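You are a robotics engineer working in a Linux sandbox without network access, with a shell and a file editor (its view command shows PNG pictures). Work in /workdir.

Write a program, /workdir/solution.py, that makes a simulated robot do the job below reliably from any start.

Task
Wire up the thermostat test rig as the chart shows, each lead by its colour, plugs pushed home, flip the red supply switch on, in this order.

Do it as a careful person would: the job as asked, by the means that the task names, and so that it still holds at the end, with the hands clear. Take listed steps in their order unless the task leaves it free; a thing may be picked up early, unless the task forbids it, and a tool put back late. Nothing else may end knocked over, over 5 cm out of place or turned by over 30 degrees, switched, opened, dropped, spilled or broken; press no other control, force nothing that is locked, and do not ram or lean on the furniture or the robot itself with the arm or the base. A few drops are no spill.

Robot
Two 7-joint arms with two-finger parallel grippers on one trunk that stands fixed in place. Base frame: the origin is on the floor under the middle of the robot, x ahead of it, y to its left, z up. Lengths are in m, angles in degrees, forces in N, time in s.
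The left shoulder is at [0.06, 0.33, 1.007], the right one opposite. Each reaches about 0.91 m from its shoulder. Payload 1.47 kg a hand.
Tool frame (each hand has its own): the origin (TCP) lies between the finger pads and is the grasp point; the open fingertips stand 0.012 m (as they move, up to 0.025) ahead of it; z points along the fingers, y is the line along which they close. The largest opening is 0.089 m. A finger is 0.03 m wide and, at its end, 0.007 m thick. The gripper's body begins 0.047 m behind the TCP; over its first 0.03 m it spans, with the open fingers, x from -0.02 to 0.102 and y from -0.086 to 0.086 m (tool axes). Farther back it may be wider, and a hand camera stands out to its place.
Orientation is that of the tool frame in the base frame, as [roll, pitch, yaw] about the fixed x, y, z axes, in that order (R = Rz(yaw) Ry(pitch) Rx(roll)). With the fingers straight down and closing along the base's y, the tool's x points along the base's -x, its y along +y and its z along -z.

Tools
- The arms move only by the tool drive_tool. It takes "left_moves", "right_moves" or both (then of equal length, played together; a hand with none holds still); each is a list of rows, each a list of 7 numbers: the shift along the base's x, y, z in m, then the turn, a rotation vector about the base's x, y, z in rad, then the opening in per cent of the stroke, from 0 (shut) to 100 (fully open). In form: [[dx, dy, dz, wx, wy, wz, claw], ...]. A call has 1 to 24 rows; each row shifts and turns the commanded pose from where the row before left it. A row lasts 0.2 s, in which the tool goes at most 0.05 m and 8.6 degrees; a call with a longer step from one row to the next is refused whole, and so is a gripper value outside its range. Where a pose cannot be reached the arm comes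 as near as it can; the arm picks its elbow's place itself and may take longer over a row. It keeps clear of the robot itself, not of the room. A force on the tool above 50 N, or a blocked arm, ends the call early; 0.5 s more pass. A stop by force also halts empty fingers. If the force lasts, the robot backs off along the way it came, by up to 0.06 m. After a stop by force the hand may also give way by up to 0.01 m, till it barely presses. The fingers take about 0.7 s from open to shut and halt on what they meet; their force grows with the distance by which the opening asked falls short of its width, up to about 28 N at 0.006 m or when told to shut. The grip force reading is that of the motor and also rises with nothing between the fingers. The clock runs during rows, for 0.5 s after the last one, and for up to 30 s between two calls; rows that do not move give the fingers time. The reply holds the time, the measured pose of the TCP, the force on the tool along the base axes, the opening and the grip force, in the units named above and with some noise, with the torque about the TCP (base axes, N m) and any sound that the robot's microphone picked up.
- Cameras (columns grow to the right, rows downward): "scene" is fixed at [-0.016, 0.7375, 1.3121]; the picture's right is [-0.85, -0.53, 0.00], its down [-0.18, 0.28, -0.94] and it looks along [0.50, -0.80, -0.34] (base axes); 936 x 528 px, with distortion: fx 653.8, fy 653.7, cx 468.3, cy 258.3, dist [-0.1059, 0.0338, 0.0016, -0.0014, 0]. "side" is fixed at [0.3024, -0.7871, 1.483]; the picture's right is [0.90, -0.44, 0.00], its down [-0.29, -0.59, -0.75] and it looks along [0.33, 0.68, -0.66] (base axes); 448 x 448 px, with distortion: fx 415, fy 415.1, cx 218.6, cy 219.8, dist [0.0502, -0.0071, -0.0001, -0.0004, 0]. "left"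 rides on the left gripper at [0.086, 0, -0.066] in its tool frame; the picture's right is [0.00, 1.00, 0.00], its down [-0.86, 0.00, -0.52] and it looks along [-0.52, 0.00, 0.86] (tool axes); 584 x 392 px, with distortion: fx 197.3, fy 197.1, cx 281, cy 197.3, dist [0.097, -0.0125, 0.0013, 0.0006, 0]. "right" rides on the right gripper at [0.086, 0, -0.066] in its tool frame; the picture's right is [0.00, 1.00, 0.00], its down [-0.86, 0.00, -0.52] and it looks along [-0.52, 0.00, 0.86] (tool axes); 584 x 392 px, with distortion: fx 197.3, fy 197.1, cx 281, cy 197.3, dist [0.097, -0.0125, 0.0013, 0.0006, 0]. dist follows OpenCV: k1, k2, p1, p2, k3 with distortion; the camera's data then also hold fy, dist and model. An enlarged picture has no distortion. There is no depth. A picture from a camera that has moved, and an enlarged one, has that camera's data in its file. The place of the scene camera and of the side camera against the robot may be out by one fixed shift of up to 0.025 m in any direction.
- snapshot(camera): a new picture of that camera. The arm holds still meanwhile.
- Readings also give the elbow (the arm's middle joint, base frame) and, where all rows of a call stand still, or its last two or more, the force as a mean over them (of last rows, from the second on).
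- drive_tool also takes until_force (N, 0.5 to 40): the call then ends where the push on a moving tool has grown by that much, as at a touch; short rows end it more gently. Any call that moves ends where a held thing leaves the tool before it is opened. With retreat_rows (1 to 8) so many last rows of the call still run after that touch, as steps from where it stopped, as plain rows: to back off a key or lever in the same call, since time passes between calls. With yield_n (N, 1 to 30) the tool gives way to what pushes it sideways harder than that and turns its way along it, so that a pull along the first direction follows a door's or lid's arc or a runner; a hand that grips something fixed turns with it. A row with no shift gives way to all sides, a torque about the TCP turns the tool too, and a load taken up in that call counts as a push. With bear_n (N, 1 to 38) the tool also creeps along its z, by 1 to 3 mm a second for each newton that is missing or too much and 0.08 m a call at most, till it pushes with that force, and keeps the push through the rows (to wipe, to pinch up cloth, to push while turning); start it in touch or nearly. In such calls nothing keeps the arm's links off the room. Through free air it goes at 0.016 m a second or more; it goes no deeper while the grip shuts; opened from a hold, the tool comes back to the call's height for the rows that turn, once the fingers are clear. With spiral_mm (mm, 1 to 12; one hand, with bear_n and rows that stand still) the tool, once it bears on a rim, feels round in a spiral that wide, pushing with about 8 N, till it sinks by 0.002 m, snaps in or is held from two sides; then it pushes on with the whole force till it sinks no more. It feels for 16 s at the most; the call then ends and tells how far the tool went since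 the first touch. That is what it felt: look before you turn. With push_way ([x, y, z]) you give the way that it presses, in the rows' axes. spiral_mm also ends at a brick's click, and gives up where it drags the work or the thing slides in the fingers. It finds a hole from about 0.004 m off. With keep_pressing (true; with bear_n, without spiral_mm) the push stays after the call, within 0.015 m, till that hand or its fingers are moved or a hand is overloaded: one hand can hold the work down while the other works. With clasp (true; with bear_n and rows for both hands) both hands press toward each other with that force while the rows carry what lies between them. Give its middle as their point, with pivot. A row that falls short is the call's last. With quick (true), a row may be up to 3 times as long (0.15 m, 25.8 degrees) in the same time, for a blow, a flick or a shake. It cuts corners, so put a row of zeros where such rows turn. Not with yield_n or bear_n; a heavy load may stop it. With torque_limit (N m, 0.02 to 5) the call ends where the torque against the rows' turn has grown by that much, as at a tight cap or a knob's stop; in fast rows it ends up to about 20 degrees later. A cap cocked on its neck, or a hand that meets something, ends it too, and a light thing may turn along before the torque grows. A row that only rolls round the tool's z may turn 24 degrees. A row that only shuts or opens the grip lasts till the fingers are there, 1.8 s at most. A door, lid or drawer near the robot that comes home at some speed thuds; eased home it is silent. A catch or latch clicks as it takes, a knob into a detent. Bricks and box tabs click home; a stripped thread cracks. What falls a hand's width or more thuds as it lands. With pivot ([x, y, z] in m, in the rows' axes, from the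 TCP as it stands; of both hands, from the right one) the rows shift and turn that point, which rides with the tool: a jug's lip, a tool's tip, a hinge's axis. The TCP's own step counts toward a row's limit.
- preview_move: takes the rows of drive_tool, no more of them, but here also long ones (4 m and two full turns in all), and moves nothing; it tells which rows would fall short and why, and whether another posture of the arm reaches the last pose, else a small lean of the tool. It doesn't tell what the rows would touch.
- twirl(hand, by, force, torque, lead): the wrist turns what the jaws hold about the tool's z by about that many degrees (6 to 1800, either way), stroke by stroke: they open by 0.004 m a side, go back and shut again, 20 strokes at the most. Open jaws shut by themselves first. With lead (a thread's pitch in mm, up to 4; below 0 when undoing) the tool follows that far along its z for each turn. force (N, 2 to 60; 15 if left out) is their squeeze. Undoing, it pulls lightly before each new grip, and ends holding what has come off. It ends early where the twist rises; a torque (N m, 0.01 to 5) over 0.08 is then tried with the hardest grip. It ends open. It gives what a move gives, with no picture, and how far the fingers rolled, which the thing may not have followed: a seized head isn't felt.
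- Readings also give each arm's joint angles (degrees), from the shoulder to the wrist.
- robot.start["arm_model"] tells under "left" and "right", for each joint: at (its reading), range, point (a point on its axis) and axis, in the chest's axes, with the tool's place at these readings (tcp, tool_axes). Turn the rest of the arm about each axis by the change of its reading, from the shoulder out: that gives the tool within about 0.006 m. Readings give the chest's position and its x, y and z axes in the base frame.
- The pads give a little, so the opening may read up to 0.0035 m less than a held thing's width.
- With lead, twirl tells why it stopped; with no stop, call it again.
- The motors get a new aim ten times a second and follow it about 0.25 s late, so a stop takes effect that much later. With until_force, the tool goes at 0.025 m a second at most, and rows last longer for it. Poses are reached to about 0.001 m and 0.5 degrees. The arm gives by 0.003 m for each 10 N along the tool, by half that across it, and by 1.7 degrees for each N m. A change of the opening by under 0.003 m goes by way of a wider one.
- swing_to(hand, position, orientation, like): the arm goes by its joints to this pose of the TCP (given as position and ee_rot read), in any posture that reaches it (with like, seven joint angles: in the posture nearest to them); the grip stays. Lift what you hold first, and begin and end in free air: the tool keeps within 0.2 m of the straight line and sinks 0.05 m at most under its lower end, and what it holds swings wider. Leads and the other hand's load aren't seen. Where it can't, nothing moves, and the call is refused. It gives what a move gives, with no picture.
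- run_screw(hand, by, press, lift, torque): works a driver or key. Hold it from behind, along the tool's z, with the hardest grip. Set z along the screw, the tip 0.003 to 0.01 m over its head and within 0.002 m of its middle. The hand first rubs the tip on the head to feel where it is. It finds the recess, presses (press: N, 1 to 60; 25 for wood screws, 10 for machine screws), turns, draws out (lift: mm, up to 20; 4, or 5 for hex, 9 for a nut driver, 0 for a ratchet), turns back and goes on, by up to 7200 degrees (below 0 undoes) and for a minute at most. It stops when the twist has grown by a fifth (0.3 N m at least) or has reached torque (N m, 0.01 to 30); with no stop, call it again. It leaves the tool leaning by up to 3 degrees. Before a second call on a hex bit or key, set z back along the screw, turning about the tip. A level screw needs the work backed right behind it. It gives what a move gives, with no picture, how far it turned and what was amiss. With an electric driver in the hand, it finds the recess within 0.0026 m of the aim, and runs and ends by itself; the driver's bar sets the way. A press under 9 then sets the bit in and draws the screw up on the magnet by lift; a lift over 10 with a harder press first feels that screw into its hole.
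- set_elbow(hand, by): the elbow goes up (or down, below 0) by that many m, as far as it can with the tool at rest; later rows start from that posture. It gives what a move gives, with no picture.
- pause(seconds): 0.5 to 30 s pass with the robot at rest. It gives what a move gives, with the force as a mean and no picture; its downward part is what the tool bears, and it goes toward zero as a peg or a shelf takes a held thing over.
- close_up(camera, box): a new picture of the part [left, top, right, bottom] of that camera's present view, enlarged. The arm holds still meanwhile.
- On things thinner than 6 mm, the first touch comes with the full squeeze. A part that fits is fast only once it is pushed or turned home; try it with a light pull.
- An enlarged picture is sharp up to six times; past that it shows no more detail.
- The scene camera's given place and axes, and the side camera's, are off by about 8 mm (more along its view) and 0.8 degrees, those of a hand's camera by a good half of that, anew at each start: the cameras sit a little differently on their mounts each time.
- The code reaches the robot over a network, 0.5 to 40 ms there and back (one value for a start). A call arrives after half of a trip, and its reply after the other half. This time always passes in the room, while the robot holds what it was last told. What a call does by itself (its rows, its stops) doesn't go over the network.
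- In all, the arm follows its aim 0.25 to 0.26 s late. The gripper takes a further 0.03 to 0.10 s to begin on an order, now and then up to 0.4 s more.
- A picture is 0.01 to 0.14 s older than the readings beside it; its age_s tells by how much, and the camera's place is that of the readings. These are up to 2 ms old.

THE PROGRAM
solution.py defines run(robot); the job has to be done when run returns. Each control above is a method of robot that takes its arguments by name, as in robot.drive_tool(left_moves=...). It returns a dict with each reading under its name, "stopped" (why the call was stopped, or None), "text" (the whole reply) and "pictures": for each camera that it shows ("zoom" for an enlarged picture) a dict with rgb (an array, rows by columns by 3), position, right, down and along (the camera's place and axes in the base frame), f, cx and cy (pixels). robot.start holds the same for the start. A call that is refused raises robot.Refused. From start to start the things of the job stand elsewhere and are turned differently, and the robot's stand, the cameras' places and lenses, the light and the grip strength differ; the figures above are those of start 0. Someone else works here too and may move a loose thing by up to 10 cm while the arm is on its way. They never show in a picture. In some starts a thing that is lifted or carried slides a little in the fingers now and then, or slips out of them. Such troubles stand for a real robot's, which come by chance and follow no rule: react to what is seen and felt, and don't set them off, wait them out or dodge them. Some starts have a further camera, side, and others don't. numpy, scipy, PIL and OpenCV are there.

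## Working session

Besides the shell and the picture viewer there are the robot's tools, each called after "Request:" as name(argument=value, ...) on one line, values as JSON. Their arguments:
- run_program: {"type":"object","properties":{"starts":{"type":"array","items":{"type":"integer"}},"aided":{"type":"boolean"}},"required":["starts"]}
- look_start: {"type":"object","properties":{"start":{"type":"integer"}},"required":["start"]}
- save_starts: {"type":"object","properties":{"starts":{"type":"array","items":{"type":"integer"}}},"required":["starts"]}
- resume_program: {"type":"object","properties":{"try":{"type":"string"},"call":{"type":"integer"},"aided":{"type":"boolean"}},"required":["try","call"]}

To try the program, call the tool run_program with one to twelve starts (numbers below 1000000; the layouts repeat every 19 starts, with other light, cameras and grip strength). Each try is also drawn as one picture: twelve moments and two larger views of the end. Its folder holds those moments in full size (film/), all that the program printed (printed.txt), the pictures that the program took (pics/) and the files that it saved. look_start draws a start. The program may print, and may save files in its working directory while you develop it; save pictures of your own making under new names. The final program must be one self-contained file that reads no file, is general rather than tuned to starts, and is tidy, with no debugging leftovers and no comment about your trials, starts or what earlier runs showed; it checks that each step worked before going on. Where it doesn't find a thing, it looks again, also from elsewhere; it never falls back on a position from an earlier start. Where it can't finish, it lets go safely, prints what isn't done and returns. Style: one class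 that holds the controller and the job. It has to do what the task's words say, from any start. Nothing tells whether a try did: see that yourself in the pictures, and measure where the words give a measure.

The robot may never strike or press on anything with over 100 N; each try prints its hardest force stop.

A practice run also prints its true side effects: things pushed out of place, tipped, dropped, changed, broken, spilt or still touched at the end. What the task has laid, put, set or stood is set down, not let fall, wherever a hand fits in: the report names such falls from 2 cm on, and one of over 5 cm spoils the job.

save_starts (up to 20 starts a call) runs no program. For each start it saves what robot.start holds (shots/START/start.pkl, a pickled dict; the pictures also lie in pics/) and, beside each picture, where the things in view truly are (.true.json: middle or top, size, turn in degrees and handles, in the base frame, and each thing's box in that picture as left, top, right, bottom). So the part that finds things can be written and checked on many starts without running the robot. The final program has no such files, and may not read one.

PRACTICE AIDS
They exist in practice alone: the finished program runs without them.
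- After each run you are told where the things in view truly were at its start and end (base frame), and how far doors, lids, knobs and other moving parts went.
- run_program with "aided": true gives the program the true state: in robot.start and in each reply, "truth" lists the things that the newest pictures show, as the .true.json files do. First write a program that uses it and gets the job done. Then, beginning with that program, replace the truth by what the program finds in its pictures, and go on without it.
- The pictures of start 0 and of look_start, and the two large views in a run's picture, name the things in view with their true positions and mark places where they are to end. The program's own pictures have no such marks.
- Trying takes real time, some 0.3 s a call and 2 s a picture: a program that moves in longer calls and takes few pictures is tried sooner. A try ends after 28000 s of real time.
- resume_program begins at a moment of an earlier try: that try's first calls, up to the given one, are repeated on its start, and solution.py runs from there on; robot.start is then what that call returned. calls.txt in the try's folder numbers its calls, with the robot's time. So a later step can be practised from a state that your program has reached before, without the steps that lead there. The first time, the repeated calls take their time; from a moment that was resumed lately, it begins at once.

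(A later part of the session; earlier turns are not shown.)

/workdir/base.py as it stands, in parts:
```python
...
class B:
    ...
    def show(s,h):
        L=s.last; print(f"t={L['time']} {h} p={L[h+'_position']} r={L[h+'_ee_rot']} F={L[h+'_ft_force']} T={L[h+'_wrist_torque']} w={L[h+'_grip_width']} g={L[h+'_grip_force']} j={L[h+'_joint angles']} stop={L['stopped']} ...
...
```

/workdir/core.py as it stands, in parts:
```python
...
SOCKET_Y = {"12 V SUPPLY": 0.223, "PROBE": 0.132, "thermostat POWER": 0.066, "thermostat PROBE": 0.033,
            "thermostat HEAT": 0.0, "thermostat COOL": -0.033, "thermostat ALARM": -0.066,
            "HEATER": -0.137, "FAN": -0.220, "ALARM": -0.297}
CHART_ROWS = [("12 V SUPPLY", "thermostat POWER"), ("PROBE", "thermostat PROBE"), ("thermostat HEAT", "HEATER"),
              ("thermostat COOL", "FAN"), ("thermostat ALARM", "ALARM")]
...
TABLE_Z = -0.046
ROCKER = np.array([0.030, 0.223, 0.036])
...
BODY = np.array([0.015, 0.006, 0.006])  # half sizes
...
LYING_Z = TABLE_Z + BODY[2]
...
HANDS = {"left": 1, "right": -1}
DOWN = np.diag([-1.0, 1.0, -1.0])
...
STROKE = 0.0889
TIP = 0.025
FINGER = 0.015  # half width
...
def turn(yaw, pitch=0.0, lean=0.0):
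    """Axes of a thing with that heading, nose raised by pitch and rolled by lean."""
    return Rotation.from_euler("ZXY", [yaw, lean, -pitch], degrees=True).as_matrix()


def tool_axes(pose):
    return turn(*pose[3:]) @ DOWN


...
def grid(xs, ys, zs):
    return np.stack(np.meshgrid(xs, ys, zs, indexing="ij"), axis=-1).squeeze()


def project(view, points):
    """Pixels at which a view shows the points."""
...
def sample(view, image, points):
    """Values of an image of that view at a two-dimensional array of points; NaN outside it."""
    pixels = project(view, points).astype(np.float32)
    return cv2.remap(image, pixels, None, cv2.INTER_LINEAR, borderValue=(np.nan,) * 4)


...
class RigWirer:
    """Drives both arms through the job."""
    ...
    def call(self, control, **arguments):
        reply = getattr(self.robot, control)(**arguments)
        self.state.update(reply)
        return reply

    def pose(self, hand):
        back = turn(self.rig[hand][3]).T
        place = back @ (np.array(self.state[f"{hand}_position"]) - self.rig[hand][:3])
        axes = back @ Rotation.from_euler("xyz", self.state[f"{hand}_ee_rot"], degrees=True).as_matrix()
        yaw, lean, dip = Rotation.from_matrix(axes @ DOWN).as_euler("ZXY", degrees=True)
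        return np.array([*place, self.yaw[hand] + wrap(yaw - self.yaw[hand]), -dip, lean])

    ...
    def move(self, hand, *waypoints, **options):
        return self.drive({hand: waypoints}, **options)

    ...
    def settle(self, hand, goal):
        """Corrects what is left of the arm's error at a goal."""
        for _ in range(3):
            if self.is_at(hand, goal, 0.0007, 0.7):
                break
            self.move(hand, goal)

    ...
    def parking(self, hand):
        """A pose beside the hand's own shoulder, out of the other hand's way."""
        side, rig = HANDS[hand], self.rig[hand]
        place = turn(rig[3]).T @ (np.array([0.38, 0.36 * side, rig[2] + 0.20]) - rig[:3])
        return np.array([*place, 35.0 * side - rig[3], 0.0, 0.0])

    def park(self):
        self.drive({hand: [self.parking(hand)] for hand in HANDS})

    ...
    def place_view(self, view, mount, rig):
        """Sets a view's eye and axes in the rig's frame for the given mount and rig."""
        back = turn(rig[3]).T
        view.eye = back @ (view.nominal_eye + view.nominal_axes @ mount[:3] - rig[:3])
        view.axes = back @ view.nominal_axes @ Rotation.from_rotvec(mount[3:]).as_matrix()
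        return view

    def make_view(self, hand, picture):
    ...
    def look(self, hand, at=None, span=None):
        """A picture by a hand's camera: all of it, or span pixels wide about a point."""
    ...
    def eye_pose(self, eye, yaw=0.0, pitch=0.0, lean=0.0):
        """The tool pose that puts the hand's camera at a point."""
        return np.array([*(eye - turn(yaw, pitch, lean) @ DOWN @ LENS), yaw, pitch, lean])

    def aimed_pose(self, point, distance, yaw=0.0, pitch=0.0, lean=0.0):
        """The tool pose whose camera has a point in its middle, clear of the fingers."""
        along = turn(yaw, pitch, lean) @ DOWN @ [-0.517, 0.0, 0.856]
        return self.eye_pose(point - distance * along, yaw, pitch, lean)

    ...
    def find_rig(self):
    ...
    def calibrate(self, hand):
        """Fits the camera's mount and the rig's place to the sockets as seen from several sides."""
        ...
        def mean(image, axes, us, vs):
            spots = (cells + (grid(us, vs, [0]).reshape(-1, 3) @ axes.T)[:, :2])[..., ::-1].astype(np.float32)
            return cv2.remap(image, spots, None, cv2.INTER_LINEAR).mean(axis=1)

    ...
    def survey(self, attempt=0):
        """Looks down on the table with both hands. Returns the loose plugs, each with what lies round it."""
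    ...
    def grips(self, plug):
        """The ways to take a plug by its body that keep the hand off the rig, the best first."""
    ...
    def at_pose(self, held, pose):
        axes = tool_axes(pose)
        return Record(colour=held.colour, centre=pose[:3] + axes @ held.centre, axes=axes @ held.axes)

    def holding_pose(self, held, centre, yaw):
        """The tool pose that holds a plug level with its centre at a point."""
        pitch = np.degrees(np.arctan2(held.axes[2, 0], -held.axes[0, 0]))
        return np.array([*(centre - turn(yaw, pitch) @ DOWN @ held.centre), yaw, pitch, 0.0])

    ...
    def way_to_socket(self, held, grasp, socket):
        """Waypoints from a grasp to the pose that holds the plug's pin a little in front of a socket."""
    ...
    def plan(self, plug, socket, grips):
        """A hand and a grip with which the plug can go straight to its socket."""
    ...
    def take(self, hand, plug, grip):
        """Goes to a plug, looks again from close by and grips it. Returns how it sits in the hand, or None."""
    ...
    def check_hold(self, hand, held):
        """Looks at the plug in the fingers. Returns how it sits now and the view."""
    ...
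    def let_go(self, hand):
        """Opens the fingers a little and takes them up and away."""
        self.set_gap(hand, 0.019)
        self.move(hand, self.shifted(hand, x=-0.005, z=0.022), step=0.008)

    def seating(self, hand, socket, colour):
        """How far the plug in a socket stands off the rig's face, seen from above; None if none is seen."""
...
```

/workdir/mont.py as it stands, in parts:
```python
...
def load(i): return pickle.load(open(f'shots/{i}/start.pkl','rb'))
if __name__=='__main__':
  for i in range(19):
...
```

View /workdir/runs/007_start1/film.png

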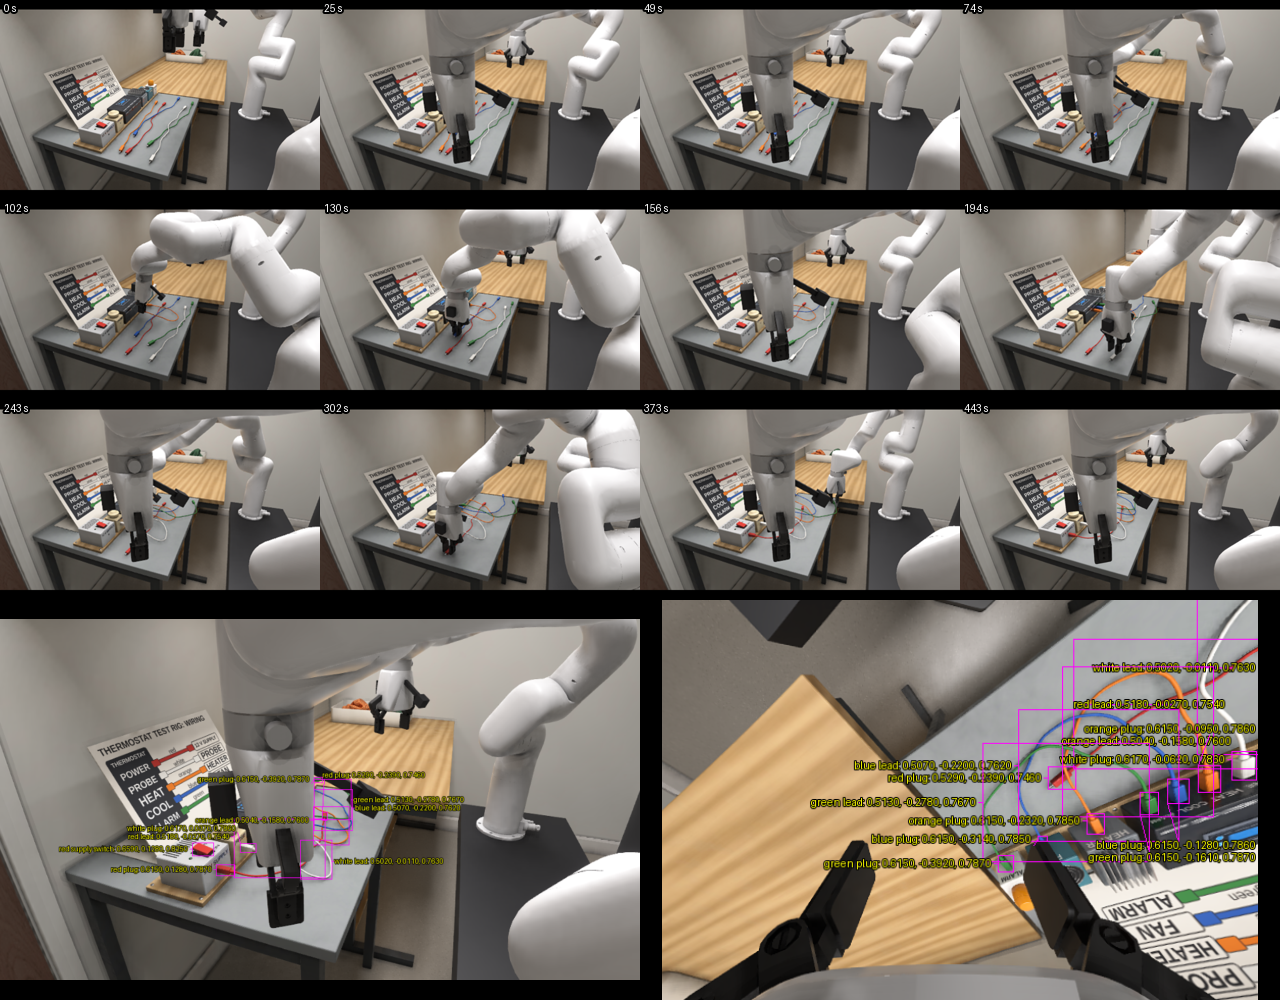

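```bash
cd /workdir && cat > show.py <<'EOF'
import sys, glob, pickle, cv2, numpy as np
from types import SimpleNamespace as R
import core
# usage: show.py run pattern cols scale [from to]
def load(f):
    d = pickle.load(open(f,'rb')); v = R(**d); v.raw = v.rgb; v.rgb = v.rgb.astype(np.float32)/v.tint; v.tag=f.split('/')[-1][:-4]; return v
def draw_plug(im, v, p, col):
    B = core.BODY
    c = np.array([[a,b,d] for a in (-1,1) for b in (-1,1) for d in (-1,1)])*B
    px = core.project(v, p['centre'] + c @ p['axes'].T)
    for i in range(8):
        for j in range(i):
            if bin(i^j).count('1')==1: cv2.line(im, tuple(np.round(px[i]*16).astype(int)), tuple(np.round(px[j]*16).astype(int)), col, 1, cv2.LINE_AA, 4)
def montage(ims, cols, out='view/a.png'):
    H=max(i.shape[0] for i in ims);W=max(i.shape[1] for i in ims)
    rows=(len(ims)+cols-1)//cols
    M=np.zeros((rows*H,cols*W,3),np.uint8)
    for k,i in enumerate(ims): M[k//cols*H:k//cols*H+i.shape[0],k%cols*W:k%cols*W+i.shape[1]]=i
    cv2.imwrite(out,M)
if __name__=='__main__':
    run, pat, cols, sc = sys.argv[1], sys.argv[2], int(sys.argv[3]), float(sys.argv[4])
    lo, hi = (int(sys.argv[5]), int(sys.argv[6])) if len(sys.argv)>6 else (0,9999)
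    import re, os
    d = glob.glob(f'runs/{run}*')[0]
    fs = [f for f in sorted(glob.glob(d+'/v*.pkl')) if re.search(pat, f.split('/')[-1]) and lo<=int(f.split('/')[-1][1:4])<=hi]
    ims=[]
    for f in fs:
        v=load(f); im=np.ascontiguousarray(v.raw[...,::-1])
        if os.path.exists(f[:-4]+'.fit') and not os.environ.get('RAW'):
            ft=pickle.load(open(f[:-4]+'.fit','rb'))
            draw_plug(im,v,ft['fit'],(255,255,0))
        im=cv2.resize(im[::-1,::-1],None,fx=sc,fy=sc,interpolation=cv2.INTER_AREA if sc<1 else cv2.INTER_CUBIC)
        cv2.putText(im,v.tag+' '+v.hand,(4,14),0,0.45,(0,255,255),1); ims.append(im)
    montage(ims,cols); print(len(ims), ims[0].shape)
EOF
python3 show.py 007 'v01[34]|v08[56]' 2 1.0
```

```text
4 (391, 584, 3)
```

View /workdir/view/a.png

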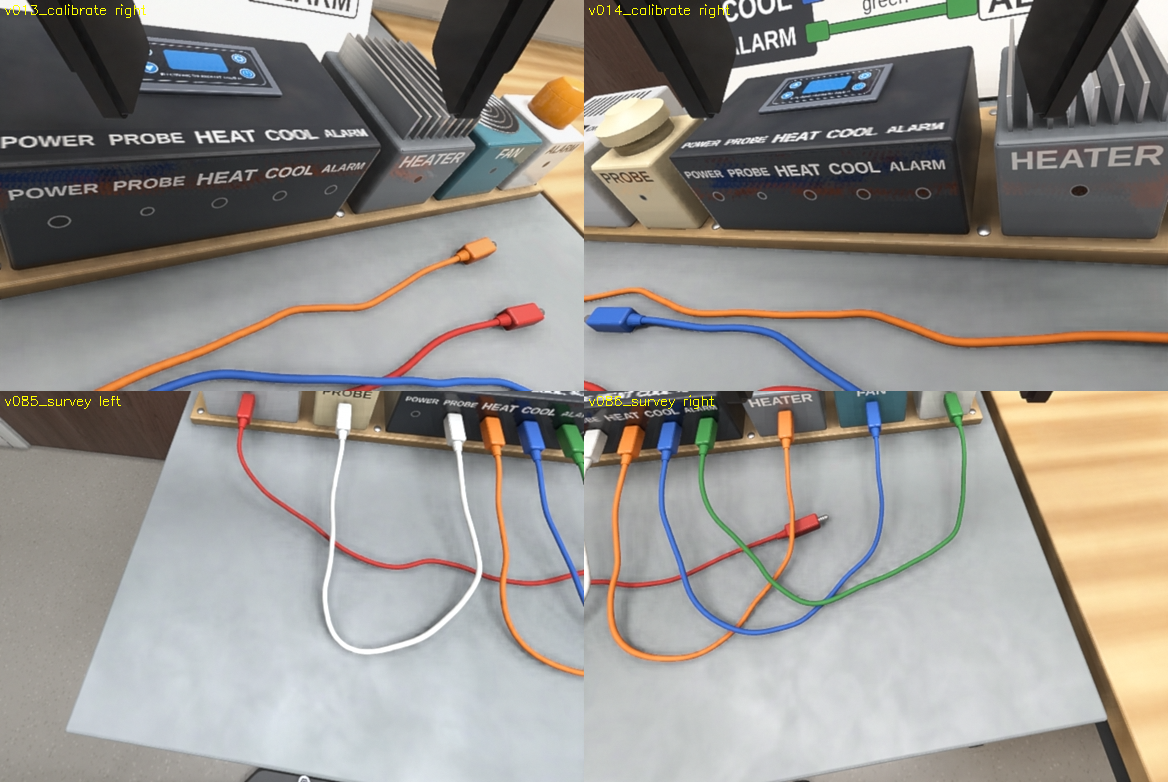

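```bash
cd /workdir && cat t2.py && python3 -c "
import pickle
s=pickle.load(open('shots/0/start.pkl','rb'))
for h in ('left','right'):
    for j in s['arm_model'][h]['joints'] if 'joints' in s['arm_model'][h] else s['arm_model'][h]: print(h,j)
"; head -c 900 shots/0/pics/000_scene.true.json; ls -la --time-style=full-iso runs/007_start1 | head -5;  ls runs/007_start1/pics | head -5; du -sh runs; df -h /workdir | tail -1
```

```text
from core import *
import pickle, json, time
class R: pass
for i in range(19):
    r=R(); r.start=pickle.load(open(f'shots/{i}/start.pkl','rb')); w=RigWirer(r)
    vs=[w.make_view(h,r.start['pictures'][h]) for h in HANDS]
    t=time.time(); p,s=w.match_rig(vs)
    sw=[t for t in json.load(open(f'shots/{i}/pics/000_side.true.json'))['things']+json.load(open(f'shots/{i}/pics/000_scene.true.json'))['things'] if 'switch' in t['name']][0]['pivot']
    print(i,np.round((p[:3]-(np.array(sw)-ROCKER))*1e3,1),round(p[3],1),round(s,2),round(time.time()-t,1))
left at
left range
left point
left axis
left slides
left tcp
left tool_axes
right at
right range
right point
right axis
right slides
right tcp
right tool_axes
{"time_s": 0.0, "things": [{"name": "red lead", "centre": [0.625, -0.165, 0.743], "corners": [[0.617, -0.363, 0.746], [0.617, -0.363, 0.746], [0.633, 0.032, 0.746], [0.633, 0.032, 0.746]], "top_z": 0.746, "box": [362, 297, 492, 373]}, {"name": "red plug", "centre": [0.634, 0.055, 0.746], "size": [0.012, 0.012, 0.048], "yaw": 93.0, "tilt": 90, "foot_top_z": [0.74, 0.752], "box": [341, 370, 363, 385]}, {"name": "red plug", "centre": [0.616, -0.386, 0.746], "size": [0.012, 0.012, 0.048], "yaw": 111.0, "tilt": 90, "foot_top_z": [0.74, 0.752], "box": [490, 289, 503, 299]}, {"name": "white lead", "centre": [0.491, -0.255, 0.743], "corners": [[0.489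, -0.057, 0.746], [0.491, -0.453, 0.746], [0.491, -0.453, 0.746], [0.489, -0.057, 0.746]], "top_z": 0.746, "box": [464, 296, 564, 374]}, {"name": "white plug", "centre": [0.489, -0.033, 0.746], "size": [0.012, 0.012, 0.053], "yaw": 104.0, "tilt": 90,total 59540
drwxr-xr-x 4 agent agent    4096 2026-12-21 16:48:57.673130042 +0000 .
drwxr-xr-x 8 agent agent    4096 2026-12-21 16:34:34.317130042 +0000 ..
-rw-r--r-- 1 agent agent    8120 1970-01-01 00:00:00.000000000 +0000 calls.txt
drwxr-xr-x 2 agent agent    4096 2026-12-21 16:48:57.545130042 +0000 film
000_left.json
000_left.png
000_right.json
000_right.png
000_scene.json
237M	runs
/dev/vda        252G  1.7G   80G   3% /
```

```bash
cd /workdir && cat > t3.py <<'EOF'
from core import *
import pickle, json, time
from show import montage
class R: pass
ims=[]
for i in range(19):
    r=R(); r.start=pickle.load(open(f'shots/{i}/start.pkl','rb')); w=RigWirer(r)
    th=json.load(open(f'shots/{i}/pics/000_side.true.json'))['things']+json.load(open(f'shots/{i}/pics/000_scene.true.json'))['things'] if 'side' in r.start['pictures'] else json.load(open(f'shots/{i}/pics/000_scene.true.json'))['things']
    sw=[t for t in th if 'switch' in t['name']][0]['pivot']
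    rig=np.array([sw[0]-0.03, sw[1]-0.223, 0.786,0]); w.rig={h:rig for h in HANDS}
    p=r.start['pictures']['side']
    v=Record(eye=np.array(p['position'])-rig[:3],axes=np.column_stack([p[k] for k in('right','down','along')]),focal=np.array([p['f'],p['fy']]),middle=np.array([p['cx'],p['cy']]),dist=p['dist'],rgb=p['rgb'].astype(np.float32))
    vs=[w.make_view(h,r.start['pictures'][h]) for h in HANDS]
    v=vs[1]
    g=grid(np.arange(0.04,-0.34,-0.002),np.arange(0.36,-0.46,-0.002),[TABLE_Z+0.003])
    im=np.nan_to_num(sample(v,v.rgb,g)).astype(np.uint8)[...,::-1].copy()
    cv2.putText(im,f'{i} x{rig[0]:.2f} y{rig[1]:.2f}',(4,185),0,0.45,(0,255,255),1)
    ims.append(im)
    pl={}
    for t in th:
        if 'plug' in t['name']: pl.setdefault(t['name'].split()[0],set()).add(tuple(np.round((np.array(t['centre'][:2])-rig[:2])*1e3).astype(int).tolist()))
    print(i,' '.join(f"{c[0]}:{sorted(pl[c],key=lambda a:-a[1])}".replace(' ','') for c in sorted(pl,key=lambda c:-np.mean([a[0] for a in pl[c]]))))
montage(ims,4)
s=r.start['arm_model']['right']; print(s['range'])
EOF
python3 t3.py
```

```text
0 b:[(-60,174),(-48,-266)] g:[(-89,178),(-86,-262)] r:[(-96,250),(-114,-191)] o:[(-134,253),(-157,-187)] w:[(-241,162),(-239,-282)]
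1 o:[(-66,241),(-43,-198)] r:[(-99,245),(-95,-192)] b:[(-70,129),(-155,-296)] g:[(-158,171),(-249,-257)] w:[(-198,253),(-220,-189)]
2 b:[(-56,172),(-51,-268)] o:[(-117,238),(-109,-201)] r:[(-127,144),(-141,-292)] g:[(-235,255),(-208,-182)] w:[(-260,140),(-234,-298)]
3 b:[(-36,154),(-59,-286)] r:[(-127,152),(-91,-287)] o:[(-103,259),(-163,-175)] g:[(-192,181),(-191,-260)] w:[(-236,150),(-227,-295)]
4 b:[(-80,250),(-81,-190)] r:[(-90,176),(-113,-264)] o:[(-157,236),(-143,-204)] g:[(-168,169),(-163,-272)] w:[(-226,244),(-220,-201)]
5 r:[(-34,262),(-94,-169)] g:[(-138,230),(-40,-198)] b:[(-195,143),(-93,-277)] o:[(-250,245),(-170,-183)] w:[(-209,257),(-219,-185)]
6 b:[(-70,137),(-61,-303)] r:[(-121,135),(-93,-304)] o:[(-153,219),(-138,-221)] g:[(-206,254),(-177,-185)] w:[(-226,162),(-245,-282)]
7 r:[(-55,246),(-98,-193)] o:[(-119,251),(-157,-187)] b:[(-184,138),(-99,-289)] g:[(-195,212),(-217,-228)] w:[(-249,132),(-224,-312)]
8 b:[(-66,146),(-45,-294)] o:[(-84,245),(-81,-195)] r:[(-107,141),(-144,-298)] g:[(-153,229),(-124,-210)] w:[(-226,160),(-231,-285)]
9 b:[(-82,170),(-48,-269)] r:[(-115,164),(-98,-276)] o:[(-101,241),(-157,-196)] g:[(-157,178),(-136,-262)] w:[(-184,253),(-228,-190)]
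10 b:[(-62,177),(-58,-263)] r:[(-114,142),(-111,-298)] o:[(-169,161),(-146,-277)] g:[(-141,256),(-174,-183)] w:[(-235,234),(-242,-211)]
11 b:[(-47,258),(-53,-182)] r:[(-117,201),(-109,-239)] g:[(-178,124),(-124,-309)] o:[(-145,214),(-163,-224)] w:[(-233,216),(-248,-229)]
12 b:[(-41,220),(-66,-220)] r:[(-109,206),(-101,-235)] o:[(-127,128),(-116,-312)] g:[(-190,174),(-206,-267)] w:[(-247,242),(-236,-203)]
13 b:[(-56,218),(-43,-223)] r:[(-97,210),(-92,-231)] o:[(-170,255),(-144,-185)] g:[(-184,188),(-174,-252)] w:[(-235,256),(-211,-188)]
14 b:[(-107,229),(-47,-201)] o:[(-64,236),(-135,-187)] r:[(-131,148),(-93,-285)] g:[(-180,247),(-198,-193)] w:[(-241,154),(-246,-291)]
15 b:[(-86,232),(-71,-208)] r:[(-109,168),(-112,-272)] o:[(-158,166),(-151,-275)] g:[(-198,264),(-197,-176)] w:[(-239,192),(-218,-253)]
16 r:[(-50,245),(-100,-192)] b:[(-64,130),(-90,-309)] o:[(-137,216),(-129,-220)] g:[(-124,134),(-161,-302)] w:[(-247,168),(-230,-277)]
17 b:[(-89,172),(-80,-269)] r:[(-111,243),(-93,-197)] o:[(-142,197),(-127,-244)] g:[(-186,132),(-230,-306)] w:[(-222,255),(-212,-190)]
18 b:[(-37,235),(-54,-205)] r:[(-104,145),(-114,-295)] o:[(-88,241),(-141,-196)] g:[(-178,184),(-181,-257)] w:[(-224,214),(-234,-231)]
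[[-175.0, 175.0], [-116.0, 118.0], [-175.0, 175.0], [-3.0, 181.0], [-175.0, 175.0], [-95.0, 178.0], [-175.0, 175.0]]
```

View /workdir/view/a.png

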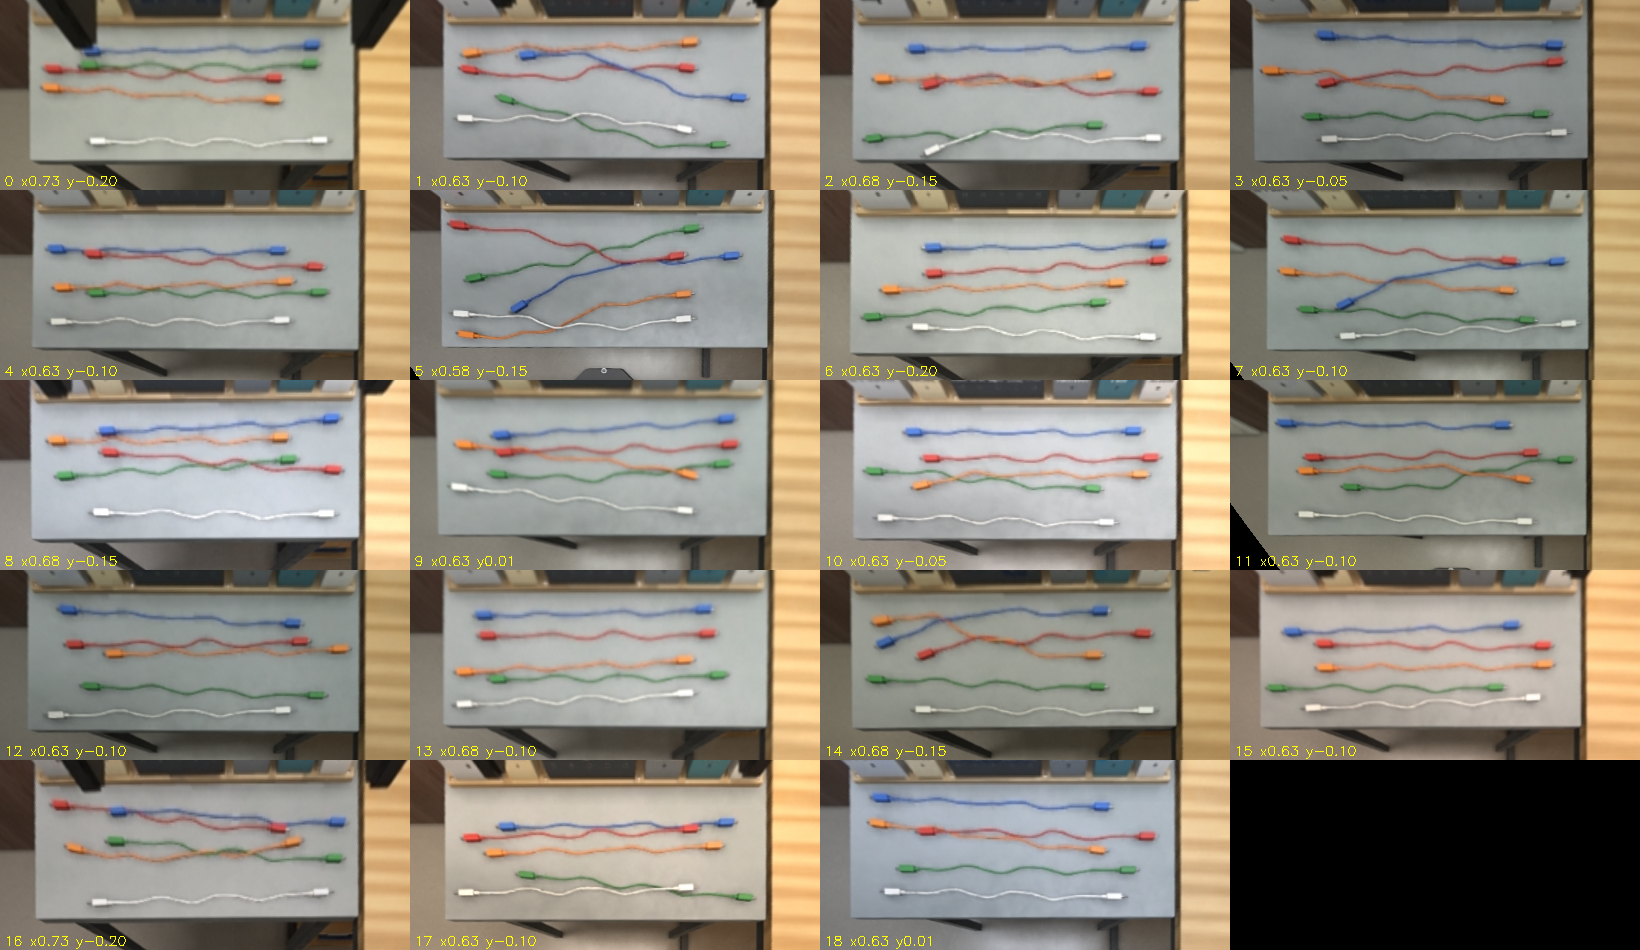

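```bash
cd /workdir && ls runs/007_start1/pics | wc -l; ls runs/007_start1/*.pkl | sed 's/.*\///; s/.pkl//' | tr '\n' ' '; python3 show.py 007 'v00[12]|v01[789]|v02[0]|v02[4-8]|v05[3-5]' 4 0.8
```

```text
180
v001_find_rig v002_find_rig v003_calibrate v004_calibrate v005_calibrate v006_calibrate v007_calibrate v008_calibrate v009_calibrate v010_calibrate v011_calibrate v012_calibrate v013_calibrate v014_calibrate v015_survey v016_survey v017_take v018_check_hold v019_check_hold v020_check_hold v021_seating v022_survey v023_survey v024_take v025_check_hold v026_check_hold v027_seating v028_survey v029_survey v030_take v031_check_hold v032_check_hold v033_seating v034_survey v035_survey v036_take v037_check_hold v038_check_hold v039_seating v040_survey v041_survey v042_take v043_check_hold v044_check_hold v045_seating v046_survey v047_survey v048_take v049_check_hold v050_check_hold v051_seating v052_survey v053_survey v054_take v055_check_hold v056_check_hold v057_seating v058_survey v059_survey v060_take v061_check_hold v062_check_hold v063_seating v064_survey v065_survey v066_take v067_check_hold v068_check_hold v069_seating v070_survey v071_survey v072_take v073_check_hold v074_check_hold v075_seating v076_survey v077_survey v078_take v079_survey v080_survey v081_take v082_survey v083_survey v084_take v085_survey v086_survey 14 (314, 467, 3)
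```

View /workdir/view/a.png

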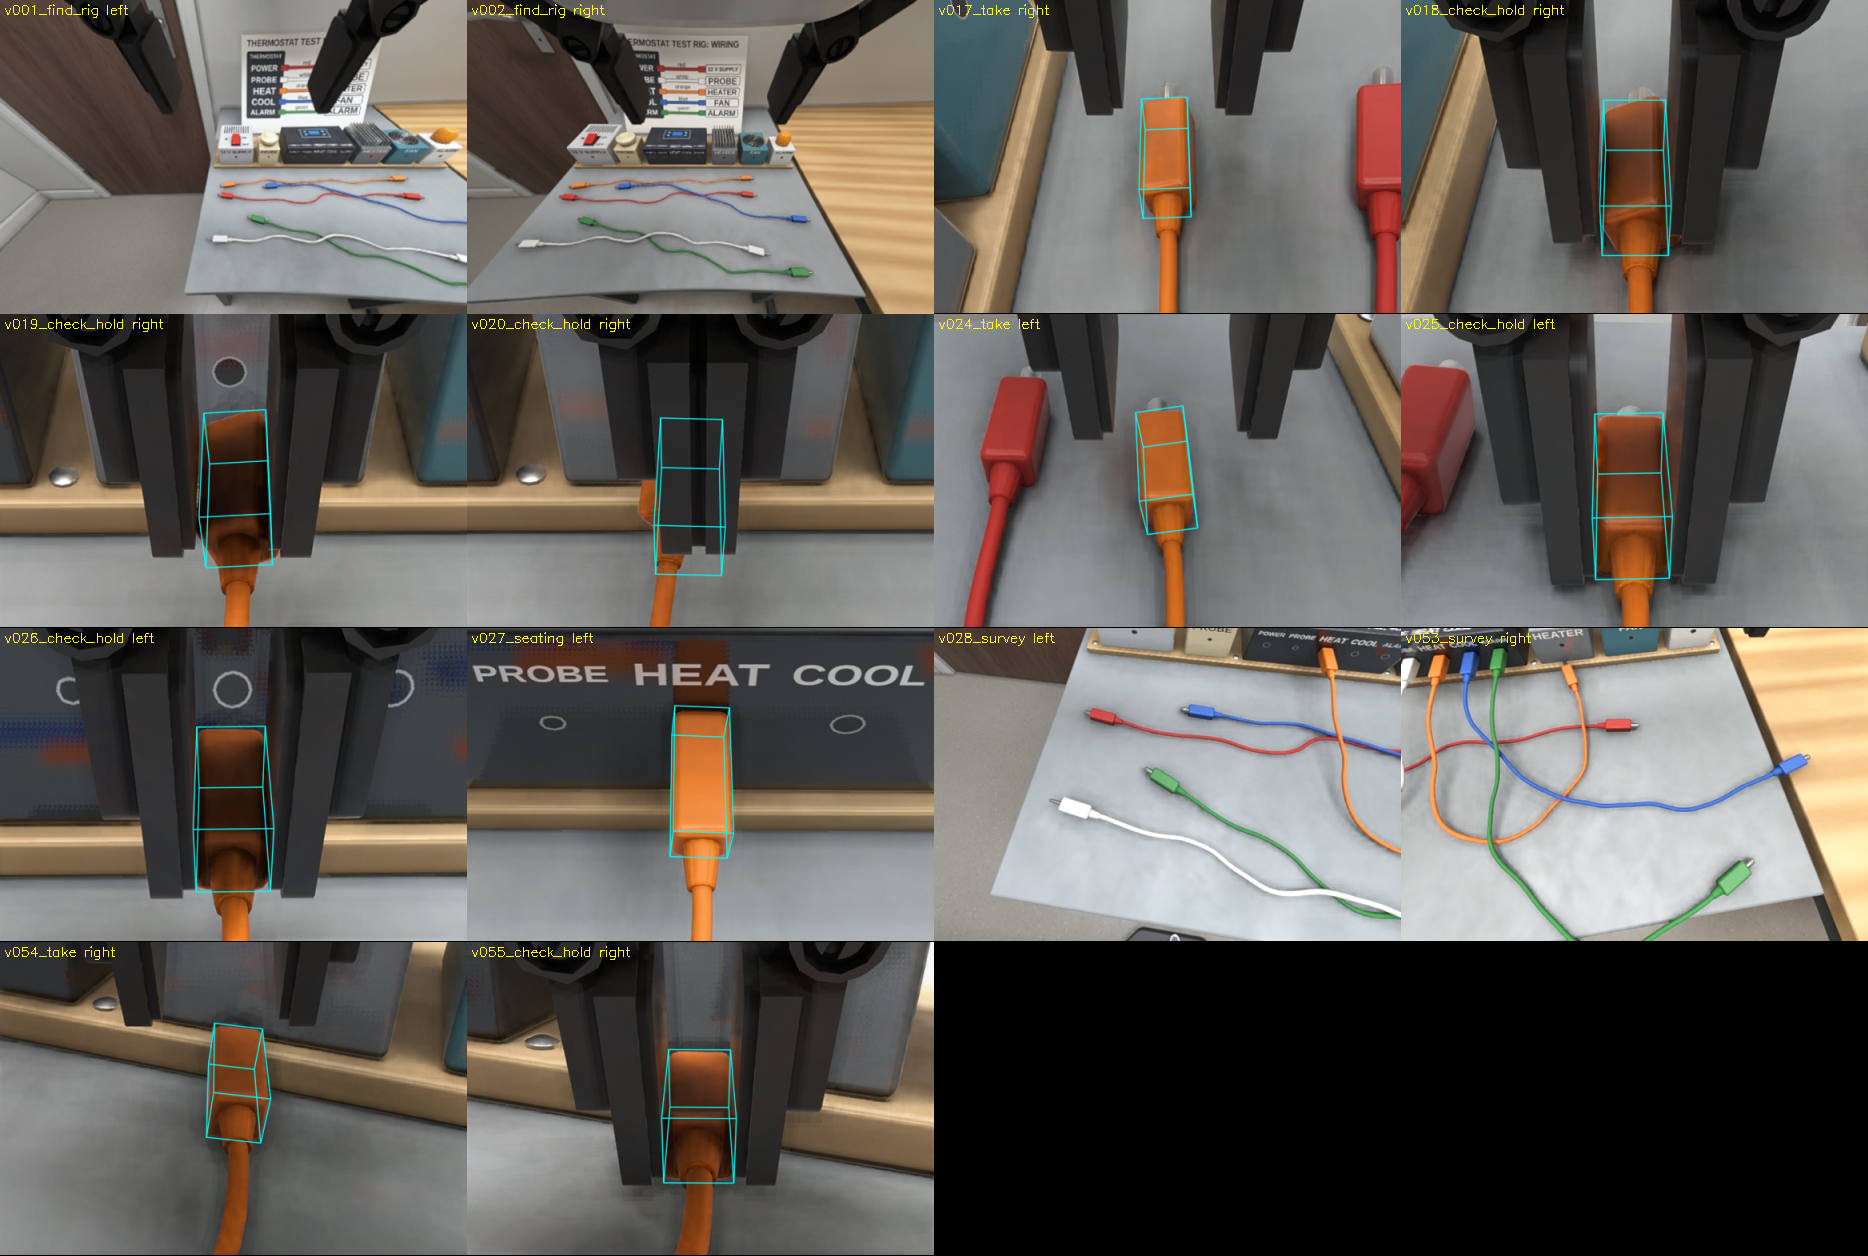

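```bash
cd /workdir && cat > t4.py <<'EOF'
from core import *
import pickle, json, time
from show import montage
class R: pass
ims=[]
def views(i):
    r=R(); r.start=pickle.load(open(f'shots/{i}/start.pkl','rb')); w=RigWirer(r)
    th=json.load(open(f'shots/{i}/pics/000_scene.true.json'))['things']
    if 'side' in r.start['pictures']: th+=json.load(open(f'shots/{i}/pics/000_side.true.json'))['things']
    sw=[t for t in th if 'switch' in t['name']][0]['pivot']
    rig=np.array([sw[0]-0.03, sw[1]-0.223, 0.786,0]); w.rig={h:rig for h in HANDS}
    p=r.start['pictures']['scene']
    v=Record(eye=np.array(p['position'])-rig[:3],axes=np.column_stack([p[k] for k in('right','down','along')]),focal=np.array([p['f'],p['fy']]),middle=np.array([p['cx'],p['cy']]),dist=p['dist'],rgb=p['rgb'].astype(np.float32))
    return [v]+[w.make_view(h,r.start['pictures'][h]) for h in HANDS]
def plane(x0,t):
    g=grid([0],np.arange(0.26,-0.26,-0.002),np.arange(0.30,0.0,-0.002)).transpose(1,0,2).copy()
    s=g[...,2].copy(); g[...,0]=x0+s*np.sin(np.radians(t)); g[...,2]=s*np.cos(np.radians(t)); return g
from show import load
a,b=load('runs/007_start1/v001_find_rig.pkl'),load('runs/007_start1/v002_find_rig.pkl')
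for v,h,m,rig in ((a,'left',[2.69,-4.85,.86,-.58,0,.2],[.6295,-.0946,.7862,0]),(b,'right',[-.09,1.14,-6.92,-.11,.03,0],[.6297,-.0949,.7863,0])):
    RigWirer.place_view(None,v,np.r_[np.array(m[:3])/1e3,np.radians(m[3:])],np.array(rig))
best=[]
for x0 in np.arange(0.08,0.22,0.004):
    for t in range(0,50,2):
        g=plane(x0,t)[20:120,70:170]
        A,B=[np.nan_to_num(sample(v,v.rgb,g)) for v in (a,b)]
        best.append((np.mean(np.minimum(np.abs(A-B).mean(-1),40)),x0,t))
print(sorted(best)[:3]); _,x0,t=min(best)
for i in range(19):
    v=views(i)[0]
    im=np.nan_to_num(sample(v,v.rgb,plane(x0,t))).astype(np.uint8)[...,::-1].copy(); cv2.putText(im,str(i),(4,14),0,0.45,(0,255,255),1); ims.append(im)
ims.append(np.nan_to_num(sample(b,b.rgb,plane(x0,t))).astype(np.uint8)[...,::-1].copy())
montage(ims,5)
EOF
python3 t4.py
```

```text
[(np.float32(25.787254), np.float64(0.1880000000000001), 30), (np.float32(25.820034), np.float64(0.19200000000000012), 28), (np.float32(26.00719), np.float64(0.20000000000000012), 26)]
```

View /workdir/view/a.png

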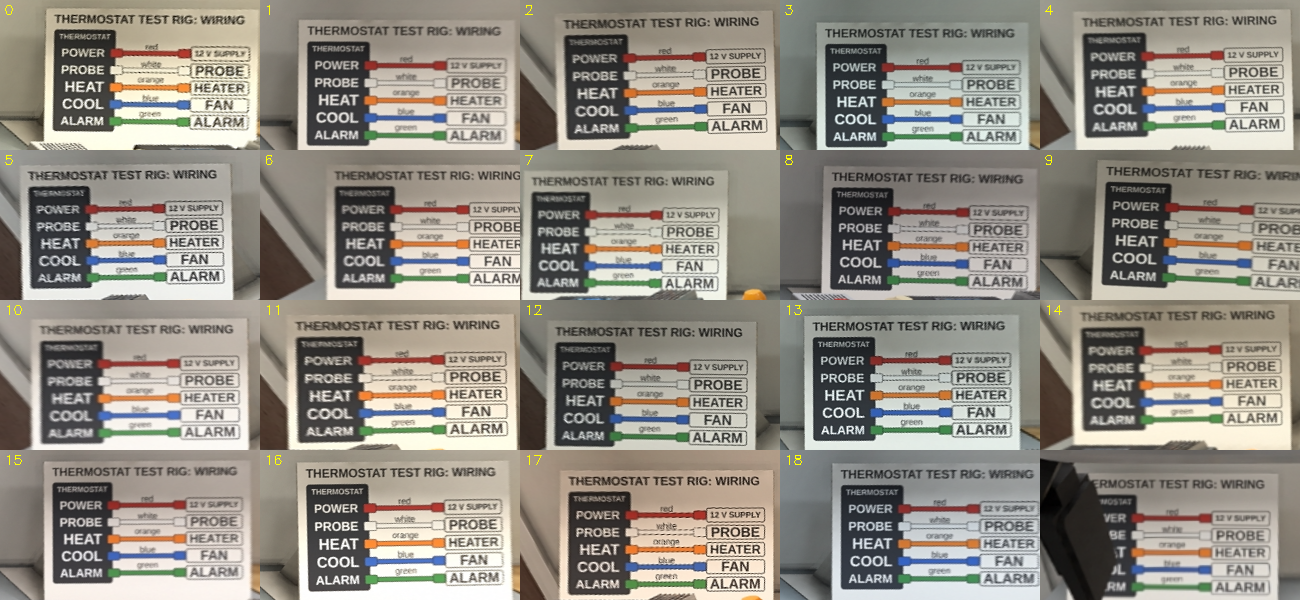

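```bash
cd /workdir && cp core.py core_v1.py && cat > exp.py <<'EOF'

class Exp(Dev):
    def swing(self, hand, pose):
        side, rig = HANDS[hand], self.rig[hand]
        place = rig[:3] + turn(rig[3]) @ pose[:3]
        az = np.degrees(np.arctan2(0.33 - side * place[1], place[0] - 0.06))
        like = [az, -10, 0, 120, 0, 70, az - 180 + side * (pose[3] + rig[3])]
        rot = Rotation.from_matrix(turn(rig[3]) @ tool_axes(pose)).as_euler('xyz', degrees=True)
        t = self.state['time']
        self.call('swing_to', hand=hand, position=place.tolist(), orientation=rot.tolist(), like=[float(a) for a in like])
        self.yaw[hand] = pose[3]
        print('swing', self.state['time'] - t, like, self.state[hand + '_joint angles'], self.pose(hand) - pose)
    def run(self):
        self.find_rig()
        self.wiring = dict(zip(["red", "white", "orange", "blue", "green"], CHART_ROWS))
        for h in HANDS: self.swing(h, self.parking(h))
        for hand in HANDS:
            self.park()
            self.calibrate(hand)
        self.move('right', self.eye_pose(np.array([-0.10, -0.03, 0.24]), 0, 38))
        self.look('right', [0.245, -0.02, 0.10], 300)
        self.swing('right', self.eye_pose(np.array([-0.25, -0.02, 0.36])))
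        self.look('right', [-0.19, 0.17, LYING_Z], 315); self.look('right', [-0.19, -0.21, LYING_Z], 315); self.look('right')
        self.park()
        plugs = self.survey()
        self.park()
        # spiral test with an offset
        plug = max([p for p in plugs if p.colour == 'green'], key=lambda p: p.centre[1])
        socket = 'thermostat ALARM'
        hand, grip = self.plan(plug, socket, self.grips(plug))
        print(hand, grip)
        held = self.take(hand, plug, grip)
        way = self.way_to_socket(held, self.pose(hand), socket)
        way[2][0] += 0.04
        self.move(hand, way[0], step=0.01) or self.move(hand, *way[1:], step=0.025, swing=6.0)
        self.check_hold(hand, held)
        start = self.holding_pose(held, np.array([-0.027, SOCKET_Y[socket] + 0.001, 0.0033]), way[-1][3])
        self.move(hand, start, step=0.008); self.settle(hand, start)
        self.move(hand, start + [0.019, 0, 0, 0, 0, 0], step=0.0013, until_force=15)
        print('gap', -BODY[0] - self.at_pose(held, self.pose(hand)).centre[0], self.state[hand + '_ft_force'], self.pose(hand) - start)
        self.check_hold(hand, held)
        self.move(hand, self.pose(hand), rest=2, bear_n=16, spiral_mm=5, push_way=[1, 0, 0])
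        print(self.state['text'])
        print('gap', -BODY[0] - self.at_pose(held, self.pose(hand)).centre[0], self.state[hand + '_ft_force'], self.pose(hand) - start)
        self.check_hold(hand, held)
        self.let_go(hand)
        self.seating(hand, socket, 'green')
        self.swing(hand, self.eye_pose(np.array([-0.25, -0.02, 0.36])))
        self.look(hand, [-0.19, 0.17, LYING_Z], 315); self.look(hand, [-0.19, -0.21, LYING_Z], 315)
        self.park()
        # switch
        hand = 'left'
        see = self.aimed_pose(ROCKER, 0.17, 20, 18)
        self.gap[hand] = STROKE
        self.move(hand, see); self.look(hand, ROCKER, 110)
        p = np.radians(24)
        corner = ROCKER + [0.011, 0, 0.008]
        press = np.array([*(corner - turn(0, 24) @ DOWN @ [FINGER, 0, TIP]), 0, 24, 0])
        self.gap[hand] = 0.0
        self.move(hand, press + [0, 0, 0.03, 0, 0, 0], rest=3); self.move(hand, press + [0, 0, 0.006, 0, 0, 0], step=0.01)
        for i in range(14):
            self.move(hand, press + [0, 0, 0.005 - 0.001 * i, 0, 0, 0], rest=2)
            print(i, (self.pose(hand) - press)[:3] * 1e3, self.state[hand + '_ft_force'])
            if self.state[hand + '_ft_force'][2] > 12: break
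        self.move(hand, press + [0, 0, 0.03, 0, 0, 0])
        self.gap[hand] = STROKE
        self.move(hand, see); self.look(hand, ROCKER, 110)
        self.park()

def run(robot):
    np.set_printoptions(suppress=True, linewidth=200, precision=4)
    try:
        Exp(robot).run()
    except Exception:
        print(_tb.format_exc())
    print('.' * 1500)
EOF
cat core.py devtail.py exp.py > solution.py
```

```text
(no output)
```

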